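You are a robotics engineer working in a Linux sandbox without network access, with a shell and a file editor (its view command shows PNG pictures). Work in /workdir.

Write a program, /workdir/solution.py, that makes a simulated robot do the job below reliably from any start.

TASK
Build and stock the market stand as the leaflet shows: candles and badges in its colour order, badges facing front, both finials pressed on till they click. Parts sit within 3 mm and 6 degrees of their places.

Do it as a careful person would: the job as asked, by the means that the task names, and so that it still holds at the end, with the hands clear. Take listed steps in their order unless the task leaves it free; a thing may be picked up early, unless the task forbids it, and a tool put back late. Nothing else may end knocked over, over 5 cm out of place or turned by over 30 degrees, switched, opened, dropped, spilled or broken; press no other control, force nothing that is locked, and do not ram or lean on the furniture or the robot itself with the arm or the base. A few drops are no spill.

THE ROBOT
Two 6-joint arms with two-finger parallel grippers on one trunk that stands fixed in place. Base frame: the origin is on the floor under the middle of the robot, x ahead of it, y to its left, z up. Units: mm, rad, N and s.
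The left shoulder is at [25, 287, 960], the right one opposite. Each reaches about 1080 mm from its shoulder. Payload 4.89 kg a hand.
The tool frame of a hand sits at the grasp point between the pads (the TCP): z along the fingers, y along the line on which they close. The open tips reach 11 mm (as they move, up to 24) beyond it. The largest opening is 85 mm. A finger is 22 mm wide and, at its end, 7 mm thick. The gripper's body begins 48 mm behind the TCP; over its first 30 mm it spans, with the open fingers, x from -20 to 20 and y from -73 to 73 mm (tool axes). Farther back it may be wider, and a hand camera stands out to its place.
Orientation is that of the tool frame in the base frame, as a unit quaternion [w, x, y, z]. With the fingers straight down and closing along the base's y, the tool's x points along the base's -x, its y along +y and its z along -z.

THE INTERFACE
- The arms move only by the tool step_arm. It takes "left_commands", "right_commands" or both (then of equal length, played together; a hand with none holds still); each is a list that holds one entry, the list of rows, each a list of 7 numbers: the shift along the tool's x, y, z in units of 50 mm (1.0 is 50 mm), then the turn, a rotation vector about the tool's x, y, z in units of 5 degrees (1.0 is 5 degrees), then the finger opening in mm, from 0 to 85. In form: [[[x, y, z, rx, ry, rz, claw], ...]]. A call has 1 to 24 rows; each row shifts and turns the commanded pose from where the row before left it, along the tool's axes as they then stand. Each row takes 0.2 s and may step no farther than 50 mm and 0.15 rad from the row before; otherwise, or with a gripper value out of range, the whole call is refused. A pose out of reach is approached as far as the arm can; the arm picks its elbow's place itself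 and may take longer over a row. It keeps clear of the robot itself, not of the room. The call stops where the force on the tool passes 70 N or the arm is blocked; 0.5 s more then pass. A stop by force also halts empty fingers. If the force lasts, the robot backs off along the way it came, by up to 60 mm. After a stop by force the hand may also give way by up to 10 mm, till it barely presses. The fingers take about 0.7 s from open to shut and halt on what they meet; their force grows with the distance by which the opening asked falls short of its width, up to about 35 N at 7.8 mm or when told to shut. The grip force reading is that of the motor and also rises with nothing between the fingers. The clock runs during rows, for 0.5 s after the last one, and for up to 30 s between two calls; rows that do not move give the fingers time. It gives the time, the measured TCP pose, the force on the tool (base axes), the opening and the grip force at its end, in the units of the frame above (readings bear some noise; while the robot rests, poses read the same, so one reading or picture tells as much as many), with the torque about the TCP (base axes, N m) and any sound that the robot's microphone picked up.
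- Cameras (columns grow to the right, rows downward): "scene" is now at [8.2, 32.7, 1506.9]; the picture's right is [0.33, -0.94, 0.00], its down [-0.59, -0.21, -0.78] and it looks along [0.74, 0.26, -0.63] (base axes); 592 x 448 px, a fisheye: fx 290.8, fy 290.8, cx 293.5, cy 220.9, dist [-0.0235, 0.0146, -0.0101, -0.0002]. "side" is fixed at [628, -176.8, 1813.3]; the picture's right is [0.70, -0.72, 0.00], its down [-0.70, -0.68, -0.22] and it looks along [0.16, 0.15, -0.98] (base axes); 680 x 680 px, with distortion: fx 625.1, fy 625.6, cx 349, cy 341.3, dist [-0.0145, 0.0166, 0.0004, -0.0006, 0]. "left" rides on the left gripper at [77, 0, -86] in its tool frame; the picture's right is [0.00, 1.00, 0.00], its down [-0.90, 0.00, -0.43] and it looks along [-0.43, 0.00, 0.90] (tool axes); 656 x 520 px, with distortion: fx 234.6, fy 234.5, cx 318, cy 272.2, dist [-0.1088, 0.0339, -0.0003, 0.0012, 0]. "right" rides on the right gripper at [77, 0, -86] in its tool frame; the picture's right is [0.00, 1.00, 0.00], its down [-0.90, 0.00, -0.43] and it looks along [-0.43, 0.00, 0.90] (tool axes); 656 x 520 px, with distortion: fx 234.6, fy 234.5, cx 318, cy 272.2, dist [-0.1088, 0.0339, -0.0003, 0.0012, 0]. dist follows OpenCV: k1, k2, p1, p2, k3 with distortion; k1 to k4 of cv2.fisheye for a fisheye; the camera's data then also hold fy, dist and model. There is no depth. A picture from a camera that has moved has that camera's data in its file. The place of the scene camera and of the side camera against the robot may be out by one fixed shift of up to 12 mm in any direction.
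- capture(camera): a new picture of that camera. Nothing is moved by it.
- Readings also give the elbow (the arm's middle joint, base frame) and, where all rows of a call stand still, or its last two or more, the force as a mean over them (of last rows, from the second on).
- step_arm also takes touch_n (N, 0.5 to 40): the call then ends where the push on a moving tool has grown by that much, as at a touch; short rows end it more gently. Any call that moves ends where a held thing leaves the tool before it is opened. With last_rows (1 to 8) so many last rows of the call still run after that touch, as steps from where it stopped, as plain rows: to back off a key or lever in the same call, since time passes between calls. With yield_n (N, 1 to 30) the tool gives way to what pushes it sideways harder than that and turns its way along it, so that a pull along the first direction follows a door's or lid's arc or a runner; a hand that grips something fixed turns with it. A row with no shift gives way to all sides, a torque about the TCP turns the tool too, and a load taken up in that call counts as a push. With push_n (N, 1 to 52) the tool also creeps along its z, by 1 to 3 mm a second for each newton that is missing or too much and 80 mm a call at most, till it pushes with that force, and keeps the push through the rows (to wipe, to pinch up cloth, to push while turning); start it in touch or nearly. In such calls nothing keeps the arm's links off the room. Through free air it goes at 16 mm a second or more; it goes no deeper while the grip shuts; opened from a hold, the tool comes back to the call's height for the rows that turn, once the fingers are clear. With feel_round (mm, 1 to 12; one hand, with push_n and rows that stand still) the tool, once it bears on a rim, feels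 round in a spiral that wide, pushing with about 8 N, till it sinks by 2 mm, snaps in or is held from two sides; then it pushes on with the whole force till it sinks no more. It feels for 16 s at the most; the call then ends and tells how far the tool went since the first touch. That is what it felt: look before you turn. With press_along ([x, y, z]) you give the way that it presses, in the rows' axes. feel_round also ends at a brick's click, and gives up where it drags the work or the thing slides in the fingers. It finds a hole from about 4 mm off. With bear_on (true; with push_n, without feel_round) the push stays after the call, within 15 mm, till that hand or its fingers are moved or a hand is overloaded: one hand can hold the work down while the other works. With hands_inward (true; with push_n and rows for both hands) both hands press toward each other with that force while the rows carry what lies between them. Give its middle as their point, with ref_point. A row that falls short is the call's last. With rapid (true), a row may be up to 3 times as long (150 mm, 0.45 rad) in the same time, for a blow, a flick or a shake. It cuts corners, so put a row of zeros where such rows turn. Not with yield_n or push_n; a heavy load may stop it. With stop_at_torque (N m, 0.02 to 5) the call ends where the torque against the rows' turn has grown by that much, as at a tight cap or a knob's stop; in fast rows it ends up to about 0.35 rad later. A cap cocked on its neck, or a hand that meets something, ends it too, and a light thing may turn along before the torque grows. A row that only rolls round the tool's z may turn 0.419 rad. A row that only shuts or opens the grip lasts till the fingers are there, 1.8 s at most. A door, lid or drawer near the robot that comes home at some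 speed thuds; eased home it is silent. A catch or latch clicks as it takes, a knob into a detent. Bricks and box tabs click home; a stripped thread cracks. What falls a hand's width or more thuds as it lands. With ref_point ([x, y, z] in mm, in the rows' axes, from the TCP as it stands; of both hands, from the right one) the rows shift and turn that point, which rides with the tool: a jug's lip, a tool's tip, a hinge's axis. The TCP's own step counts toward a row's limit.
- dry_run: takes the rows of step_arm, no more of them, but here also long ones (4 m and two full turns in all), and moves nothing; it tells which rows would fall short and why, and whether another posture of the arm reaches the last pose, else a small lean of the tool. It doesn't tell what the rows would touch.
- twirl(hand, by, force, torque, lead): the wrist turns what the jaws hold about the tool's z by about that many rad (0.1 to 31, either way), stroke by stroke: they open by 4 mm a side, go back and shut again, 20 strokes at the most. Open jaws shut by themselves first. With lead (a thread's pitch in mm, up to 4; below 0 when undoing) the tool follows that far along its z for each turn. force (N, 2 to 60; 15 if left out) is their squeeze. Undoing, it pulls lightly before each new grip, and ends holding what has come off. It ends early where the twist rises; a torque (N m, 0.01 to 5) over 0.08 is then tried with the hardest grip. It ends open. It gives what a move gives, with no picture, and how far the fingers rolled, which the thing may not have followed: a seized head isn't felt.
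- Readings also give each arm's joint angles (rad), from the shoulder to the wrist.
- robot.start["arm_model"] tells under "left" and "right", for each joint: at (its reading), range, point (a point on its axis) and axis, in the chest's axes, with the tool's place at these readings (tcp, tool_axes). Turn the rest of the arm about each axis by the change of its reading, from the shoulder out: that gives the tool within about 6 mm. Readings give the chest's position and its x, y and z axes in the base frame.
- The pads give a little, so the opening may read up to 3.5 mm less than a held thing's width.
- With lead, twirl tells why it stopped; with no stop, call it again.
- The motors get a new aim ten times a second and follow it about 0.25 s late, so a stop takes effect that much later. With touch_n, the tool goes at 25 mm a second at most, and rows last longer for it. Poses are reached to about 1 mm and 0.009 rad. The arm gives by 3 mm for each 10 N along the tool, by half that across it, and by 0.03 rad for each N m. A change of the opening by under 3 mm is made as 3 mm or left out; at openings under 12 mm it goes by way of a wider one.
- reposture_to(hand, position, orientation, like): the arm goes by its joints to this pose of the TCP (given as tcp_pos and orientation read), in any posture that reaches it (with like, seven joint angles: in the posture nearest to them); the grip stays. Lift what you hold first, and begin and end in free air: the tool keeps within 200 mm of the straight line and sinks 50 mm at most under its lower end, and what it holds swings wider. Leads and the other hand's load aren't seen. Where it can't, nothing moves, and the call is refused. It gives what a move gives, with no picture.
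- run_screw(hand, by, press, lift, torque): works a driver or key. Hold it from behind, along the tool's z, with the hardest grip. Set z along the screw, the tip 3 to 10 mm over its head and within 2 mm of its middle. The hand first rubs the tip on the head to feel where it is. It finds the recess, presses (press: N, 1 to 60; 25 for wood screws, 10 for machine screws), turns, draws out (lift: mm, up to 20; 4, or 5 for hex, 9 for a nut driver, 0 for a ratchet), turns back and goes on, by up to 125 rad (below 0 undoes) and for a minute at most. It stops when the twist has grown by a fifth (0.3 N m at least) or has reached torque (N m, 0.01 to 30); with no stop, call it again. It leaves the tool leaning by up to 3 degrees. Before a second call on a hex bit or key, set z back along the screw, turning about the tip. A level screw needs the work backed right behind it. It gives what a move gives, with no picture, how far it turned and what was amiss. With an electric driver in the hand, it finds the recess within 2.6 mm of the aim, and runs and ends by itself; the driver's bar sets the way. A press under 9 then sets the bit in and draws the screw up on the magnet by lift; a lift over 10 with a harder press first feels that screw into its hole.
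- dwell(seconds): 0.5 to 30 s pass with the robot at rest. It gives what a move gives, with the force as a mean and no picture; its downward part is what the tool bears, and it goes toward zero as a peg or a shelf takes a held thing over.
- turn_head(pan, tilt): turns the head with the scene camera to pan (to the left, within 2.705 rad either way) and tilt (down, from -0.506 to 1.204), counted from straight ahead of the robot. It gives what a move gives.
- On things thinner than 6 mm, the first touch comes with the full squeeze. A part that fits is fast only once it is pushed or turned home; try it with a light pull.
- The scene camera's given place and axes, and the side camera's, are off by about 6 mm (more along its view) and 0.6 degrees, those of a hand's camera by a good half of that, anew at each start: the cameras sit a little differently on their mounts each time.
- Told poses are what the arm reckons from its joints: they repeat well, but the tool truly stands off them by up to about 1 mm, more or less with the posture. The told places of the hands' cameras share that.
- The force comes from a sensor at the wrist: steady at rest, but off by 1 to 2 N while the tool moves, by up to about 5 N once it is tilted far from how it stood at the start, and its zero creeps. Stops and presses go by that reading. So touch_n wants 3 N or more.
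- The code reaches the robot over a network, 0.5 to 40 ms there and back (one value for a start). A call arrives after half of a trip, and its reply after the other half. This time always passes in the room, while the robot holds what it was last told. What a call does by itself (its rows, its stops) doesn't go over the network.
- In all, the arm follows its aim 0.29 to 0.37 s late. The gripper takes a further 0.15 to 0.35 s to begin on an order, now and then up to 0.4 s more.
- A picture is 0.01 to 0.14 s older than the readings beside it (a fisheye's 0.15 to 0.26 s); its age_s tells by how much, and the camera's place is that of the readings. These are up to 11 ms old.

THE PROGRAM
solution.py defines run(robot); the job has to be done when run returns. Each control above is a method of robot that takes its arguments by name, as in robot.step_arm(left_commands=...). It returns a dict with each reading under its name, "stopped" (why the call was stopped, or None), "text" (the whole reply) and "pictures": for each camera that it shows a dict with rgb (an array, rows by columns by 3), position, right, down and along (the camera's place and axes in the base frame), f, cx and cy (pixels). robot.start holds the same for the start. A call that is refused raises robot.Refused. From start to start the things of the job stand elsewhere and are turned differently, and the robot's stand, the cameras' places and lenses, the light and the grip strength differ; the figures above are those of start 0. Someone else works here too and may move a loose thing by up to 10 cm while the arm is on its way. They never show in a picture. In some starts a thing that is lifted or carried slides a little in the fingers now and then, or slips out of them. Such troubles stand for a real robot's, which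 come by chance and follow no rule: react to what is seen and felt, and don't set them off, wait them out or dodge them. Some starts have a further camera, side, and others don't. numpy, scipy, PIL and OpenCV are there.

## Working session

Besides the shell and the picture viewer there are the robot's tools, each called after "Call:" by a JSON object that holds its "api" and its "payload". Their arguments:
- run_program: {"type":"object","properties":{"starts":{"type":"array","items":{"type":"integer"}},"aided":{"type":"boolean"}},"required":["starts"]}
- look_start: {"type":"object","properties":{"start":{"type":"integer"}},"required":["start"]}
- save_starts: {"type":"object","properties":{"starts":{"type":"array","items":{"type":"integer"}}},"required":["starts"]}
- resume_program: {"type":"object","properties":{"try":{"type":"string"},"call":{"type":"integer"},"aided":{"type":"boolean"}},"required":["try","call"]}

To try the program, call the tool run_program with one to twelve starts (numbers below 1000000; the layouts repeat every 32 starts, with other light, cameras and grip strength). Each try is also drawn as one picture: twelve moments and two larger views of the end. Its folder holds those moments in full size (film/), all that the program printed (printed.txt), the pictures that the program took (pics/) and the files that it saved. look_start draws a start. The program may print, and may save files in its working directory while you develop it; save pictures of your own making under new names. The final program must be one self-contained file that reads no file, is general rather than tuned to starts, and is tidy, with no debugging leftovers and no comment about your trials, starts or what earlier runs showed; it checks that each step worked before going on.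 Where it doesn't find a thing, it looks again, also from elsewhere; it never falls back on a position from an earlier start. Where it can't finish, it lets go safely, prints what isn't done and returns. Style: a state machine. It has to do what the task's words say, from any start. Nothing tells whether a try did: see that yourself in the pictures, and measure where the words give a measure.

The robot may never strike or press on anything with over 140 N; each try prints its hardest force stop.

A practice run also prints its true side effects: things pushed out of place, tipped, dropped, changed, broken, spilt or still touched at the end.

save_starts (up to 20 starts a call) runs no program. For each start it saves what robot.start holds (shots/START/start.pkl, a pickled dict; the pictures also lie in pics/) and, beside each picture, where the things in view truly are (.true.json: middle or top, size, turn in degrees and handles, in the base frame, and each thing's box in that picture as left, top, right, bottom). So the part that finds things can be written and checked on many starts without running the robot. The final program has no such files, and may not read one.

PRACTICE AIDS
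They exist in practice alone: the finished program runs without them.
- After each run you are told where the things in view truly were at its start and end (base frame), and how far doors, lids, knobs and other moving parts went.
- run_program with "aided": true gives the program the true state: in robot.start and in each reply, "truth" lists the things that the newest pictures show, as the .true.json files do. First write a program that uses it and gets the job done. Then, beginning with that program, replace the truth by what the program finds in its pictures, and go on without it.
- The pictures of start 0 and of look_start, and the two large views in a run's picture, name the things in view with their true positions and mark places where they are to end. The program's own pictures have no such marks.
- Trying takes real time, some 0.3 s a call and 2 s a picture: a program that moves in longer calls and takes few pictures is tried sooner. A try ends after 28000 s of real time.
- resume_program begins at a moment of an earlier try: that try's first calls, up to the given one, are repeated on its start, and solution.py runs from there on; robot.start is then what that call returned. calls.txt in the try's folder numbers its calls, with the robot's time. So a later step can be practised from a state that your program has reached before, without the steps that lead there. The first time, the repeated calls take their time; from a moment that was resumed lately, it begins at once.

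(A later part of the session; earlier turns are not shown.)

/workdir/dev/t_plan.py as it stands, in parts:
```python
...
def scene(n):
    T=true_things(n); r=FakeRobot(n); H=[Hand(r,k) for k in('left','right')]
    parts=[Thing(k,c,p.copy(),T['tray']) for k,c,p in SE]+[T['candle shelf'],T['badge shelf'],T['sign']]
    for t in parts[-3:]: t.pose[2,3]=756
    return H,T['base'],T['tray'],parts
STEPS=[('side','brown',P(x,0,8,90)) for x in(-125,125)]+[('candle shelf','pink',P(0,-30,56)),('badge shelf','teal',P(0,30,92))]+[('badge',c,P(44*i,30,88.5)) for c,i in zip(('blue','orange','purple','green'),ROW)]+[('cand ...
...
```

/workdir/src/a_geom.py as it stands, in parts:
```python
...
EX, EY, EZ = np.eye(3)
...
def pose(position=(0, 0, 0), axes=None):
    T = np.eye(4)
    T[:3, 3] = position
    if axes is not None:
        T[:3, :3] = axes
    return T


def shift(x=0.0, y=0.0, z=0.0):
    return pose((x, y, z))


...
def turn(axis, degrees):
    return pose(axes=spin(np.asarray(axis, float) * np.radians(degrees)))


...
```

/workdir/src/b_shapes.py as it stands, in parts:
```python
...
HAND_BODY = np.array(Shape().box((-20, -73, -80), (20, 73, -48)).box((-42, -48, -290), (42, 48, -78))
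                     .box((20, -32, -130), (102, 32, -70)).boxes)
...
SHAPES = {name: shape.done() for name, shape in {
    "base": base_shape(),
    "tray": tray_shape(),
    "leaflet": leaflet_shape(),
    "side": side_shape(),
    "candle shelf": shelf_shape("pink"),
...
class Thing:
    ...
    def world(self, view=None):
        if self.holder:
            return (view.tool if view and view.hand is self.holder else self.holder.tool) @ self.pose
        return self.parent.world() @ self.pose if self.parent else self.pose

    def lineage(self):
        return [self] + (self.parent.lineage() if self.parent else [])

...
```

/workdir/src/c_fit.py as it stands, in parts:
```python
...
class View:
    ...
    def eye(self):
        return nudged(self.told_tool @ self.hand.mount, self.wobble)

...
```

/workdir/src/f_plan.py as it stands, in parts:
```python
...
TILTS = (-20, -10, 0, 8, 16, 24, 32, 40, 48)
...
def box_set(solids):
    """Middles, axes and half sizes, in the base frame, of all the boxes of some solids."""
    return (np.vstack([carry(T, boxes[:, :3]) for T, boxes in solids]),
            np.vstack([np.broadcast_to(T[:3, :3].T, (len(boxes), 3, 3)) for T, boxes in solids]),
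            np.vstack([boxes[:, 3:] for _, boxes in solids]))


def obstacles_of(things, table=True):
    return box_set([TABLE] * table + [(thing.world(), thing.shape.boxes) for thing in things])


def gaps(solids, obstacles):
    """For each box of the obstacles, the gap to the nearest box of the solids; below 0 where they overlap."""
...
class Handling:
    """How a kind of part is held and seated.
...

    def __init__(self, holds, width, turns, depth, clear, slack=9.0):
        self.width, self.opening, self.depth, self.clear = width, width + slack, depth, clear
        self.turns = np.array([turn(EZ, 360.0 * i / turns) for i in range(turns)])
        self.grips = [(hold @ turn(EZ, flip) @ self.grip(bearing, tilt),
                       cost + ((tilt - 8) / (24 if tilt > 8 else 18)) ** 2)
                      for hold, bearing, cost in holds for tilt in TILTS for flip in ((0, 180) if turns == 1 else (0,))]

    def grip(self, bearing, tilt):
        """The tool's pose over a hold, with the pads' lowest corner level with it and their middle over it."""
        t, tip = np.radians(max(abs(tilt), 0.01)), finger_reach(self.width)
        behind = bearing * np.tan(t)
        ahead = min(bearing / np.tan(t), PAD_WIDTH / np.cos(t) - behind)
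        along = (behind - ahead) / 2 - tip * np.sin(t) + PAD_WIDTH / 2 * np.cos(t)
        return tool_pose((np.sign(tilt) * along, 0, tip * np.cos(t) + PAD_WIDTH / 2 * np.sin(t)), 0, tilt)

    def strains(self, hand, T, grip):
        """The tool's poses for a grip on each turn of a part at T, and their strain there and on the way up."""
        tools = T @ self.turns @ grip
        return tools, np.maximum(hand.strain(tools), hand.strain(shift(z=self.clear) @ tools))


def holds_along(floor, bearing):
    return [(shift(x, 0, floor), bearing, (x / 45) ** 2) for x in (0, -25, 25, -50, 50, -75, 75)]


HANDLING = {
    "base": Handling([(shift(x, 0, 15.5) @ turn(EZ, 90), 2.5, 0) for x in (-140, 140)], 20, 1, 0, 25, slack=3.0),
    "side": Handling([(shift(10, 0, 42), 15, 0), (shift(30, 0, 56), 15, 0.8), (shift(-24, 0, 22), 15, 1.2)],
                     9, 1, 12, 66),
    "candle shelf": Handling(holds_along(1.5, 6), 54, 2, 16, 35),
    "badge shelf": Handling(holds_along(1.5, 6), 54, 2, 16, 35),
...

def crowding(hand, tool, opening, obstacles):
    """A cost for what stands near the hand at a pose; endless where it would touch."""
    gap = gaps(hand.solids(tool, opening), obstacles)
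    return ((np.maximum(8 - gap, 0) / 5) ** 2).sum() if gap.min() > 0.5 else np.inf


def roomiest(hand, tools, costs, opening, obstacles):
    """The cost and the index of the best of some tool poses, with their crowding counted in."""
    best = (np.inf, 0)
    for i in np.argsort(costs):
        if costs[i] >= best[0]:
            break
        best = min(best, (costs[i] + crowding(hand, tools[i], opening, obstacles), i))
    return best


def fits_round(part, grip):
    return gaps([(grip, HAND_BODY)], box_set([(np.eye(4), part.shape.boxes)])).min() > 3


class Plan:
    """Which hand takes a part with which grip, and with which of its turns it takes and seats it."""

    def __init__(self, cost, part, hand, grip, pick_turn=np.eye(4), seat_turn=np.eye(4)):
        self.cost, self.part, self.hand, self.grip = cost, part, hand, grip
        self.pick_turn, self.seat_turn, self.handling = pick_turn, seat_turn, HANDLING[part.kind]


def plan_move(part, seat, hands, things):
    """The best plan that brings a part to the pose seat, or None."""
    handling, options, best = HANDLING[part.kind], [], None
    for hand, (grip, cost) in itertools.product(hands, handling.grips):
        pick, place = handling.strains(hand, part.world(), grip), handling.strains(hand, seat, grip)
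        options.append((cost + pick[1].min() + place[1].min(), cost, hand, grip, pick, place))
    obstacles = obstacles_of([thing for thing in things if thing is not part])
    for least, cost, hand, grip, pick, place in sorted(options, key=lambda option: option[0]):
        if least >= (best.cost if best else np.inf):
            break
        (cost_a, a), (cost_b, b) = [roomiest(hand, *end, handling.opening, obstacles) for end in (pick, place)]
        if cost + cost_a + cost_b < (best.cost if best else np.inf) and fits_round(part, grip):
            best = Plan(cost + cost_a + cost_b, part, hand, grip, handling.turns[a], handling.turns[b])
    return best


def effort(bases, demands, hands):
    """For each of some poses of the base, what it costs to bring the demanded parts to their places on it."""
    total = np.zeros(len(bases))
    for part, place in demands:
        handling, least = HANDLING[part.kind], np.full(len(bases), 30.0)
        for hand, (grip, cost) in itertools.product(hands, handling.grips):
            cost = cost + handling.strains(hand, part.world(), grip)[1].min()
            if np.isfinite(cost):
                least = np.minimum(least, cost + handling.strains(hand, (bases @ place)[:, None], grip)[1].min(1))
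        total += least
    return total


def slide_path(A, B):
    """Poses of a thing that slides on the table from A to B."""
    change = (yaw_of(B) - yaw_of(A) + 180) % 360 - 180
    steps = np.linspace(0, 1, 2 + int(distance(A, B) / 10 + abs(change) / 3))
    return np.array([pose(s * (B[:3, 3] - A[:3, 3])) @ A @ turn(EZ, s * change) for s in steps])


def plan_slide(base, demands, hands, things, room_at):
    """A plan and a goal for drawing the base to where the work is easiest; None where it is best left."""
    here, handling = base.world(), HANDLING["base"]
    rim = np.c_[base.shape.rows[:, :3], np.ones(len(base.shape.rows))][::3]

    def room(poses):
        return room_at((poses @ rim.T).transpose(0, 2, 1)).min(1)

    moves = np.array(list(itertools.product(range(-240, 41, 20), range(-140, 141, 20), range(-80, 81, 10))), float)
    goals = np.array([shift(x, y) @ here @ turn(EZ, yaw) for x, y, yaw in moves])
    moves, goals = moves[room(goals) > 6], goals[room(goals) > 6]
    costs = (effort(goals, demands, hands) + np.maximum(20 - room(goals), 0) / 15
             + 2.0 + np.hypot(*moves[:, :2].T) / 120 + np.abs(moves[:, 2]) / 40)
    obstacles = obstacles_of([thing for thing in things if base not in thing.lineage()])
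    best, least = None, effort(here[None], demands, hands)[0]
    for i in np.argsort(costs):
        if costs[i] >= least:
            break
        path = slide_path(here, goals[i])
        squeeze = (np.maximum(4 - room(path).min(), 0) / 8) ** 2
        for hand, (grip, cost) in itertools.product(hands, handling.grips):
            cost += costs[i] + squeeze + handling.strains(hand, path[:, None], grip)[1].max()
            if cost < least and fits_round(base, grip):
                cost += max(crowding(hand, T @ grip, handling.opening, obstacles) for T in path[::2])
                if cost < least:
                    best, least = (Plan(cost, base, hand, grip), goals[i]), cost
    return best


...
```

View /workdir/v/a.png

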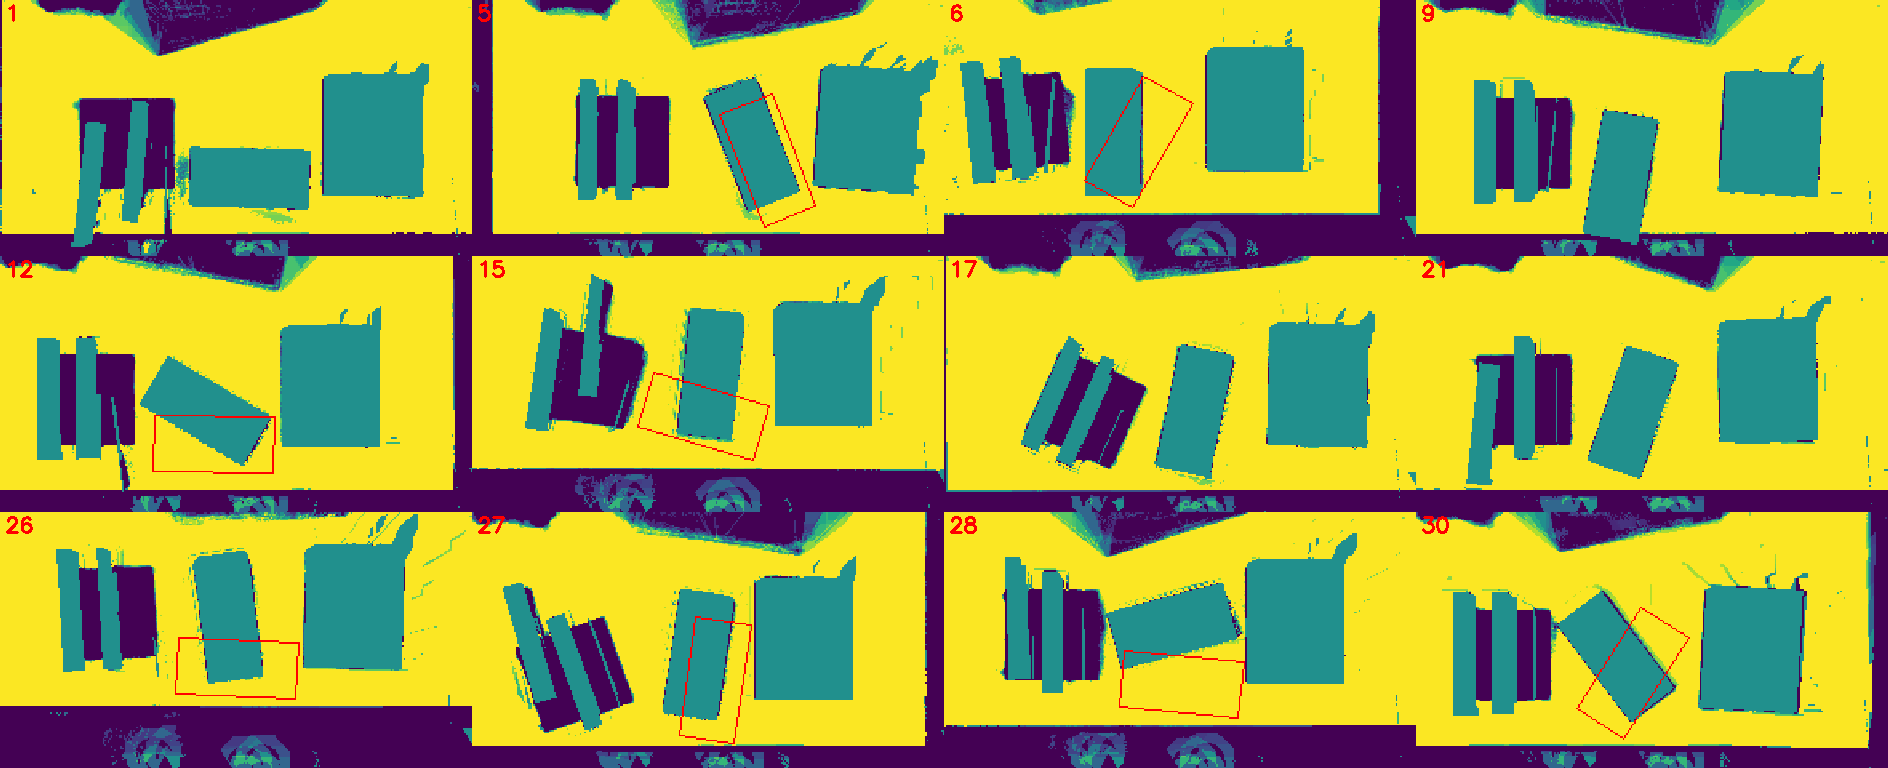

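```bash
cd /workdir; sed -i 's/range(-80, 81, 10)/range(-120, 121, 10)/' src/f_plan.py; python dev/t_slide.py; cat > /tmp/d.py <<'E'
__name__='x'
exec(open('/workdir/dev/t_plan.py').read())
H,B,Tr,parts=scene(9)
for i in (0,1,4,7,15,16):
    print([effort(B.pose[None],[(p,STEPS[i][2])],H) for p in parts if (p.kind,p.colour)==STEPS[i][:2]])
E
python /tmp/d.py
```

```text
 1 (716,  -5,  88) 2.3 0.4 
     r 16:2.7 r  0:0.8 l  8:0.1 l  8:0.1 r  8:1.0 r  8:1.1 r  8:1.1 r  8:1.1 r  8:0.0 r  8:0.0 r  8:0.0 r  8:0.0 r  8:0.1 r 16:0.1 l 24:0.8 r  8:1.6 r  8:1.6
 5 (799, -80,-159) 2.3 0.5 -> (759,-120,-159) l 140 8 4.2
     r 16:1.7 r  8:0.1 l  8:0.0 l 24:0.6 r  8:0.9 r  8:0.9 r  8:0.9 r  8:0.9 r  8:0.1 r  8:0.1 r  8:0.1 r  8:0.1 r 16:0.1 r 16:0.1 r 24:0.5 r  8:1.6 r  8:1.5
 6 (826, 195,  -0) 2.2 0.4 -> (806, 135, -30) r -140 8 6.9
     r 24:0.6 r 16:3.0 l  8:0.0 l  8:0.0 l  8:0.9 l 24:4.2 l  0:1.2 l 16:2.9 r  8:0.0 r 16:0.1 r 16:0.2 r 24:0.5 r 32:1.0 r 40:1.9 l  8:0.0 r 24:2.5 l 32:3.3
 9 (721, 107, 170) 2.1 0.4 
     -------- r  8:0.3 l  8:0.0 l  0:0.7 r  8:0.9 r  8:0.9 r  8:0.9 r  8:0.9 r 16:0.7 r  8:0.2 r  8:0.0 r  8:0.0 r 16:0.1 r 16:0.1 l  8:0.0 r 24:2.0 r  8:1.6
12 (772, 106,-121) 2.1 0.5 -> (692,  86, -91) l -140 8 4.2
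     r 24:0.6 r  8:0.0 l  8:0.1 l  0:0.8 l  8:0.9 r  8:0.9 r  8:0.9 r  8:0.9 r  8:0.0 r  8:0.0 r  8:0.0 r  8:0.0 r 16:0.2 r 16:0.4 l  8:0.1 r 24:2.1 r  8:1.6
15 (859,  21, 174) 2.2 0.4 -> (739,  41, -86) l 140 8 6.7
     r 24:0.6 r 16:0.1 l  8:0.1 l  8:0.1 r 16:1.1 r  8:1.0 r  8:0.9 r  8:1.0 r  8:0.0 r  8:0.0 r  8:0.0 r  8:0.0 r 24:0.5 r 24:0.7 l  8:0.4 r 24:2.3 r  8:1.6
17 (771,  -7, -12) 2.2 0.4 
     r 24:0.6 r 24:0.8 l  8:0.0 l  8:0.0 r  8:0.9 r  0:1.2 r  0:1.5 r  8:2.6 r  8:0.0 r  8:0.1 r  8:0.1 r  8:0.1 r 16:0.1 r 24:0.4 l  8:0.0 r  8:1.6 r 24:2.3
21 (769,  76, -19) 2.2 0.5 
     r 24:0.6 r 24:1.0 l  8:0.0 l  8:0.0 r  8:0.9 r  0:2.1 l  0:1.8 r 24:3.7 r  8:0.0 r  8:0.0 r  8:0.0 r 16:0.2 r 16:0.1 r 24:0.7 l  8:0.0 r  8:1.6 r 32:3.0
26 (889,  48,-173) 2.2 0.4 -> (769,  28, -93) l 140 8 7.6
     r 24:0.6 r 16:0.3 l  8:0.1 l  8:0.1 r 16:1.3 r 16:1.1 r  8:0.9 r  8:1.0 r  8:0.0 r  8:0.0 r  8:0.0 r  8:0.0 r 32:1.1 r 32:1.3 l 16:0.6 r 24:2.6 r 16:1.7
27 (800,  53, 172) 2.2 0.4 -> (740,  13, 172) r 140 8 6.5
     r  0:3.3 r  8:0.3 l 16:0.6 l  8:0.1 r  8:0.9 r  8:0.9 r  8:0.9 r  8:0.9 r 16:0.2 r  8:0.1 r  8:0.1 r  8:0.1 r 16:0.2 r 24:0.4 l  8:0.0 r 16:1.7 r  8:1.6
28 (871,  47, 105) 2.2 1.4 -> (731,  27,  85) l 140 8 10.7
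     r 16:2.1 r  8:3.8 l  8:0.1 l  8:0.1 r  8:1.0 r  8:1.1 r  8:1.1 r  0:1.3 r  8:0.0 r  8:0.0 r  8:0.0 r  8:0.1 r 24:0.5 r 24:0.7 l  8:0.1 r  8:1.6 r 16:1.7
30 (798, 119,  37) 2.2 0.7 -> (758,  79, -33) r -140 8 5.4
     r 24:0.6 r 16:0.2 l  8:0.0 l  8:0.0 l  8:0.8 r  0:2.2 l  0:1.2 l 16:2.7 r  8:0.0 r  8:0.0 r  8:0.0 r  8:0.0 r 16:0.1 r 24:0.4 l  8:0.0 r 16:2.0 l 32:2.8
[array([3.85]), array([3.48])]
[array([0.31]), array([0.31])]
[array([0.18])]
[array([0.16])]
[array([0.17]), array([0.17])]
[array([0.]), array([0.])]
```

```bash
cd /workdir; python - <<'E'
s=open('src/f_plan.py').read()
old=s[s.index("    def __init__(self, holds, width"):s.index("    def grip(self, bearing")]
new='''    def __init__(self, kind, holds, width, turns, depth, clear, slack=9.0):
        self.kind, self.width, self.opening, self.depth, self.clear = kind, width, width + slack, depth, clear
        self.turns = np.array([turn(EZ, 360.0 * i / turns) for i in range(turns)])
        self.grips, body = [], box_set([(np.eye(4), SHAPES[kind].boxes)])
        for (hold, bearing, cost), tilt, flip in itertools.product(holds, TILTS, (0, 180) if turns == 1 else (0,)):
            grip = hold @ turn(EZ, flip) @ self.grip(bearing, tilt)
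            if gaps([(grip, HAND_BODY)], body).min() > 3:
                self.grips.append((grip, cost + ((tilt - 8) / (24 if tilt > 8 else 18)) ** 2))

'''
s=s.replace(old,new)
old=s[s.index("HANDLING = {"):s.index("def crowding")]
new='''HANDLING = {handling.kind: handling for handling in (
    Handling("base", [(shift(x, 0, 15.5) @ turn(EZ, 90), 2.5, 0) for x in (-140, 140)], 20, 1, 0, 25, slack=3.0),
    Handling("side", [(shift(10, 0, 42), 15, 0), (shift(30, 0, 56), 15, 0.8), (shift(-24, 0, 22), 15, 1.2)],
             9, 1, 12, 66),
    Handling("candle shelf", holds_along(1.5, 6), 54, 2, 16, 35),
    Handling("badge shelf", holds_along(1.5, 6), 54, 2, 16, 35),
    Handling("badge", [(shift(0, -2, 21), 9, 0)], 6, 1, 15.5, 45),
    Handling("candle", [(shift(z=55), 12, 0)], 22, 24, 48, 60),
    Handling("post", [(shift(z=60), 13, 0), (shift(z=68), 9, 0.5)], 14, 24, 11, 72),
    Handling("sign", holds_along(14, 11), 16, 2, 45, 58),
    Handling("finial", [(shift(z=1.5), 5, 0)], 20, 24, 8, 30),
)}


'''
s=s.replace(old,new)
old=s[s.index("def fits_round"):s.index("class Plan:")]
s=s.replace(old,'')
s=s.replace(" and fits_round(part, grip):",":").replace(" and fits_round(base, grip):",":")
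old=s[s.index("def effort("):s.index("def slide_path")]
new='''def effort(bases, demands, hands, things):
    """For each of some poses of the base, what it costs to bring the demanded parts to their places on it."""
    total = np.zeros(len(bases))
    for part, place in demands:
        handling, least = HANDLING[part.kind], np.full(len(bases), 8.0)
        obstacles = obstacles_of([thing for thing in things if thing is not part])
        for hand, (grip, cost) in itertools.product(hands, handling.grips):
            cost += roomiest(hand, *handling.strains(hand, part.world(), grip), handling.opening, obstacles)[0]
            if np.isfinite(cost):
                least = np.minimum(least, cost + handling.strains(hand, (bases @ place)[:, None], grip)[1].min(1))
        total += least + least ** 2 / 3
    return total


'''
s=s.replace(old,new)
old=s[s.index("    moves, goals = moves[room"):s.index("    for i in np.argsort(costs):\n        if costs[i] >= least")]
new='''    moves, goals = moves[room(goals) > 6], goals[room(goals) > 6]
    efforts = effort(np.r_[[here], goals], demands, hands, things)
    best, least = None, efforts[0]
    costs = (efforts[1:] + np.maximum(24 - room(goals), 0) / 12
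             + 2.0 + np.hypot(*moves[:, :2].T) / 120 + np.abs(moves[:, 2]) / 50)
    obstacles = obstacles_of([thing for thing in things if base not in thing.lineage()])
'''
s=s.replace(old,new)
open('src/f_plan.py','w').write(s)
E
python dev/t_slide.py
```

```text
 1 (716,  -5,  88) 2.4 0.6 -> (756, -45, -12) l -140 8 12.2
     r 24:0.6 r 16:0.2 l  8:0.0 l  8:0.0 r  8:0.9 r  0:1.2 r  0:1.3 r  0:1.6 r  8:0.0 r  8:0.1 r  8:0.1 r  8:0.1 r  8:0.1 r 16:0.1 l  8:0.0 r  8:1.5 r 16:1.8
 5 (799, -80,-159) 2.3 0.7 -> (739, -60, -89) r 140 8 11.5
     r 24:0.6 r  8:0.0 l  8:0.1 l  8:0.1 r  8:1.0 r  8:1.0 r  8:1.0 r  8:1.0 r  8:0.0 r  8:0.0 r  8:0.0 r  8:0.0 r 16:0.1 r 16:0.1 l  8:1.4 r 16:1.7 r  8:1.6
 6 (826, 195,  -0) 2.4 0.6 -> (806, 135, -40) r -140 8 17.8
     r 24:0.6 r 24:1.1 l  8:0.0 l  8:0.0 l  8:0.9 l 24:4.2 l  0:1.2 l 16:2.9 r  8:0.0 r 16:0.1 r 16:0.1 r 16:0.2 r 32:1.0 r 32:1.6 l  8:0.0 l 32:2.8 l 32:3.3
 9 (721, 107, 170) 2.3 1.4 -> (741,  47, -80) l -140 8 15.6
     r 24:0.6 r  8:0.0 l  8:0.1 l  0:0.7 l 16:1.1 r  8:1.1 r  8:1.0 r  8:1.0 r  8:0.0 r  8:0.0 r  8:0.0 r  8:0.0 r 16:0.1 r 16:0.1 l  8:0.1 r 24:2.4 r  8:1.7
12 (772, 106,-121) 2.2 0.6 -> (672, 106, -91) l 140 8 11.2
     r 24:0.6 r  8:0.0 l  8:0.1 l  0:0.8 l  8:0.9 r  8:0.9 r  8:0.9 r  8:0.9 r  8:0.0 r  8:0.0 r  8:0.0 r  8:0.0 r 16:0.2 r 16:0.4 l 24:0.9 r 24:2.1 r  8:1.6
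15 (859,  21, 174) 2.2 0.5 -> (739,  41, -86) l 140 8 13.6
     r 24:0.6 r 16:0.1 l  8:0.1 l  8:0.1 r 16:1.1 r  8:1.0 r  8:0.9 r  8:1.0 r  8:0.0 r  8:0.0 r  8:0.0 r  8:0.0 r 24:0.5 r 24:0.7 l  8:0.4 r 24:2.3 r  8:1.6
17 (771,  -7, -12) 2.3 0.5 
     r 24:0.6 r 24:0.8 l  8:0.0 l  8:0.0 r  8:0.9 r  0:1.2 r  0:1.5 r  8:2.6 r  8:0.0 r  8:0.1 r  8:0.1 r  8:0.1 r 16:0.1 r 24:0.4 l  8:0.0 r  8:1.6 r 24:2.3
21 (769,  76, -19) 2.3 0.6 -> (749, -24,  -9) r -140 8 11.2
     r 24:0.6 r 16:0.3 l  8:0.0 l  8:0.0 r  8:0.9 r  0:1.2 r  0:1.3 r  0:1.7 r  8:0.0 r  8:0.1 r  8:0.1 r  8:0.1 r 16:0.1 r 16:0.3 l  8:0.0 r  8:1.5 r 16:1.9
26 (889,  48,-173) 2.3 0.4 -> (769,  28, -93) l 140 8 15.9
     r 24:0.6 r 16:0.3 l  8:0.1 l  8:0.1 r 16:1.3 r 16:1.1 r  8:0.9 r  8:1.0 r  8:0.0 r  8:0.0 r  8:0.0 r  8:0.0 r 32:1.1 r 32:1.3 l 16:0.6 r 24:2.6 r 16:1.7
27 (800,  53, 172) 2.3 0.9 -> (740,  73, 142) r 140 8 23.5
     r  0:2.6 r  8:1.8 l 16:0.6 l  8:0.1 r  8:0.9 r  8:1.0 r  8:0.9 r  8:1.0 r 16:0.2 r  8:0.0 r  8:0.0 r  8:0.0 r 16:0.2 r 24:0.4 l  8:0.0 r 16:1.7 r  8:1.6
28 (871,  47, 105) 2.4 1.0 -> (731,  27,  85) l 140 8 26.7
     r 16:2.1 r  8:3.8 l  8:0.1 l  8:0.1 r  8:1.0 r  8:1.1 r  8:1.1 r  0:1.3 r  8:0.0 r  8:0.0 r  8:0.0 r  8:0.1 r 24:0.5 r 24:0.7 l  8:0.1 r  8:1.6 r 16:1.7
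30 (798, 119,  37) 2.3 0.7 -> (738,  99, -53) r -140 8 12.8
     r 24:0.6 r  8:0.0 l  8:0.0 l  8:0.0 l  8:0.8 r  8:2.2 l  0:1.2 r  8:2.5 r  8:0.0 r  8:0.0 r  8:0.0 r  8:0.0 r 16:0.1 r 16:0.1 l  8:0.0 r 16:2.2 r 16:2.2
```

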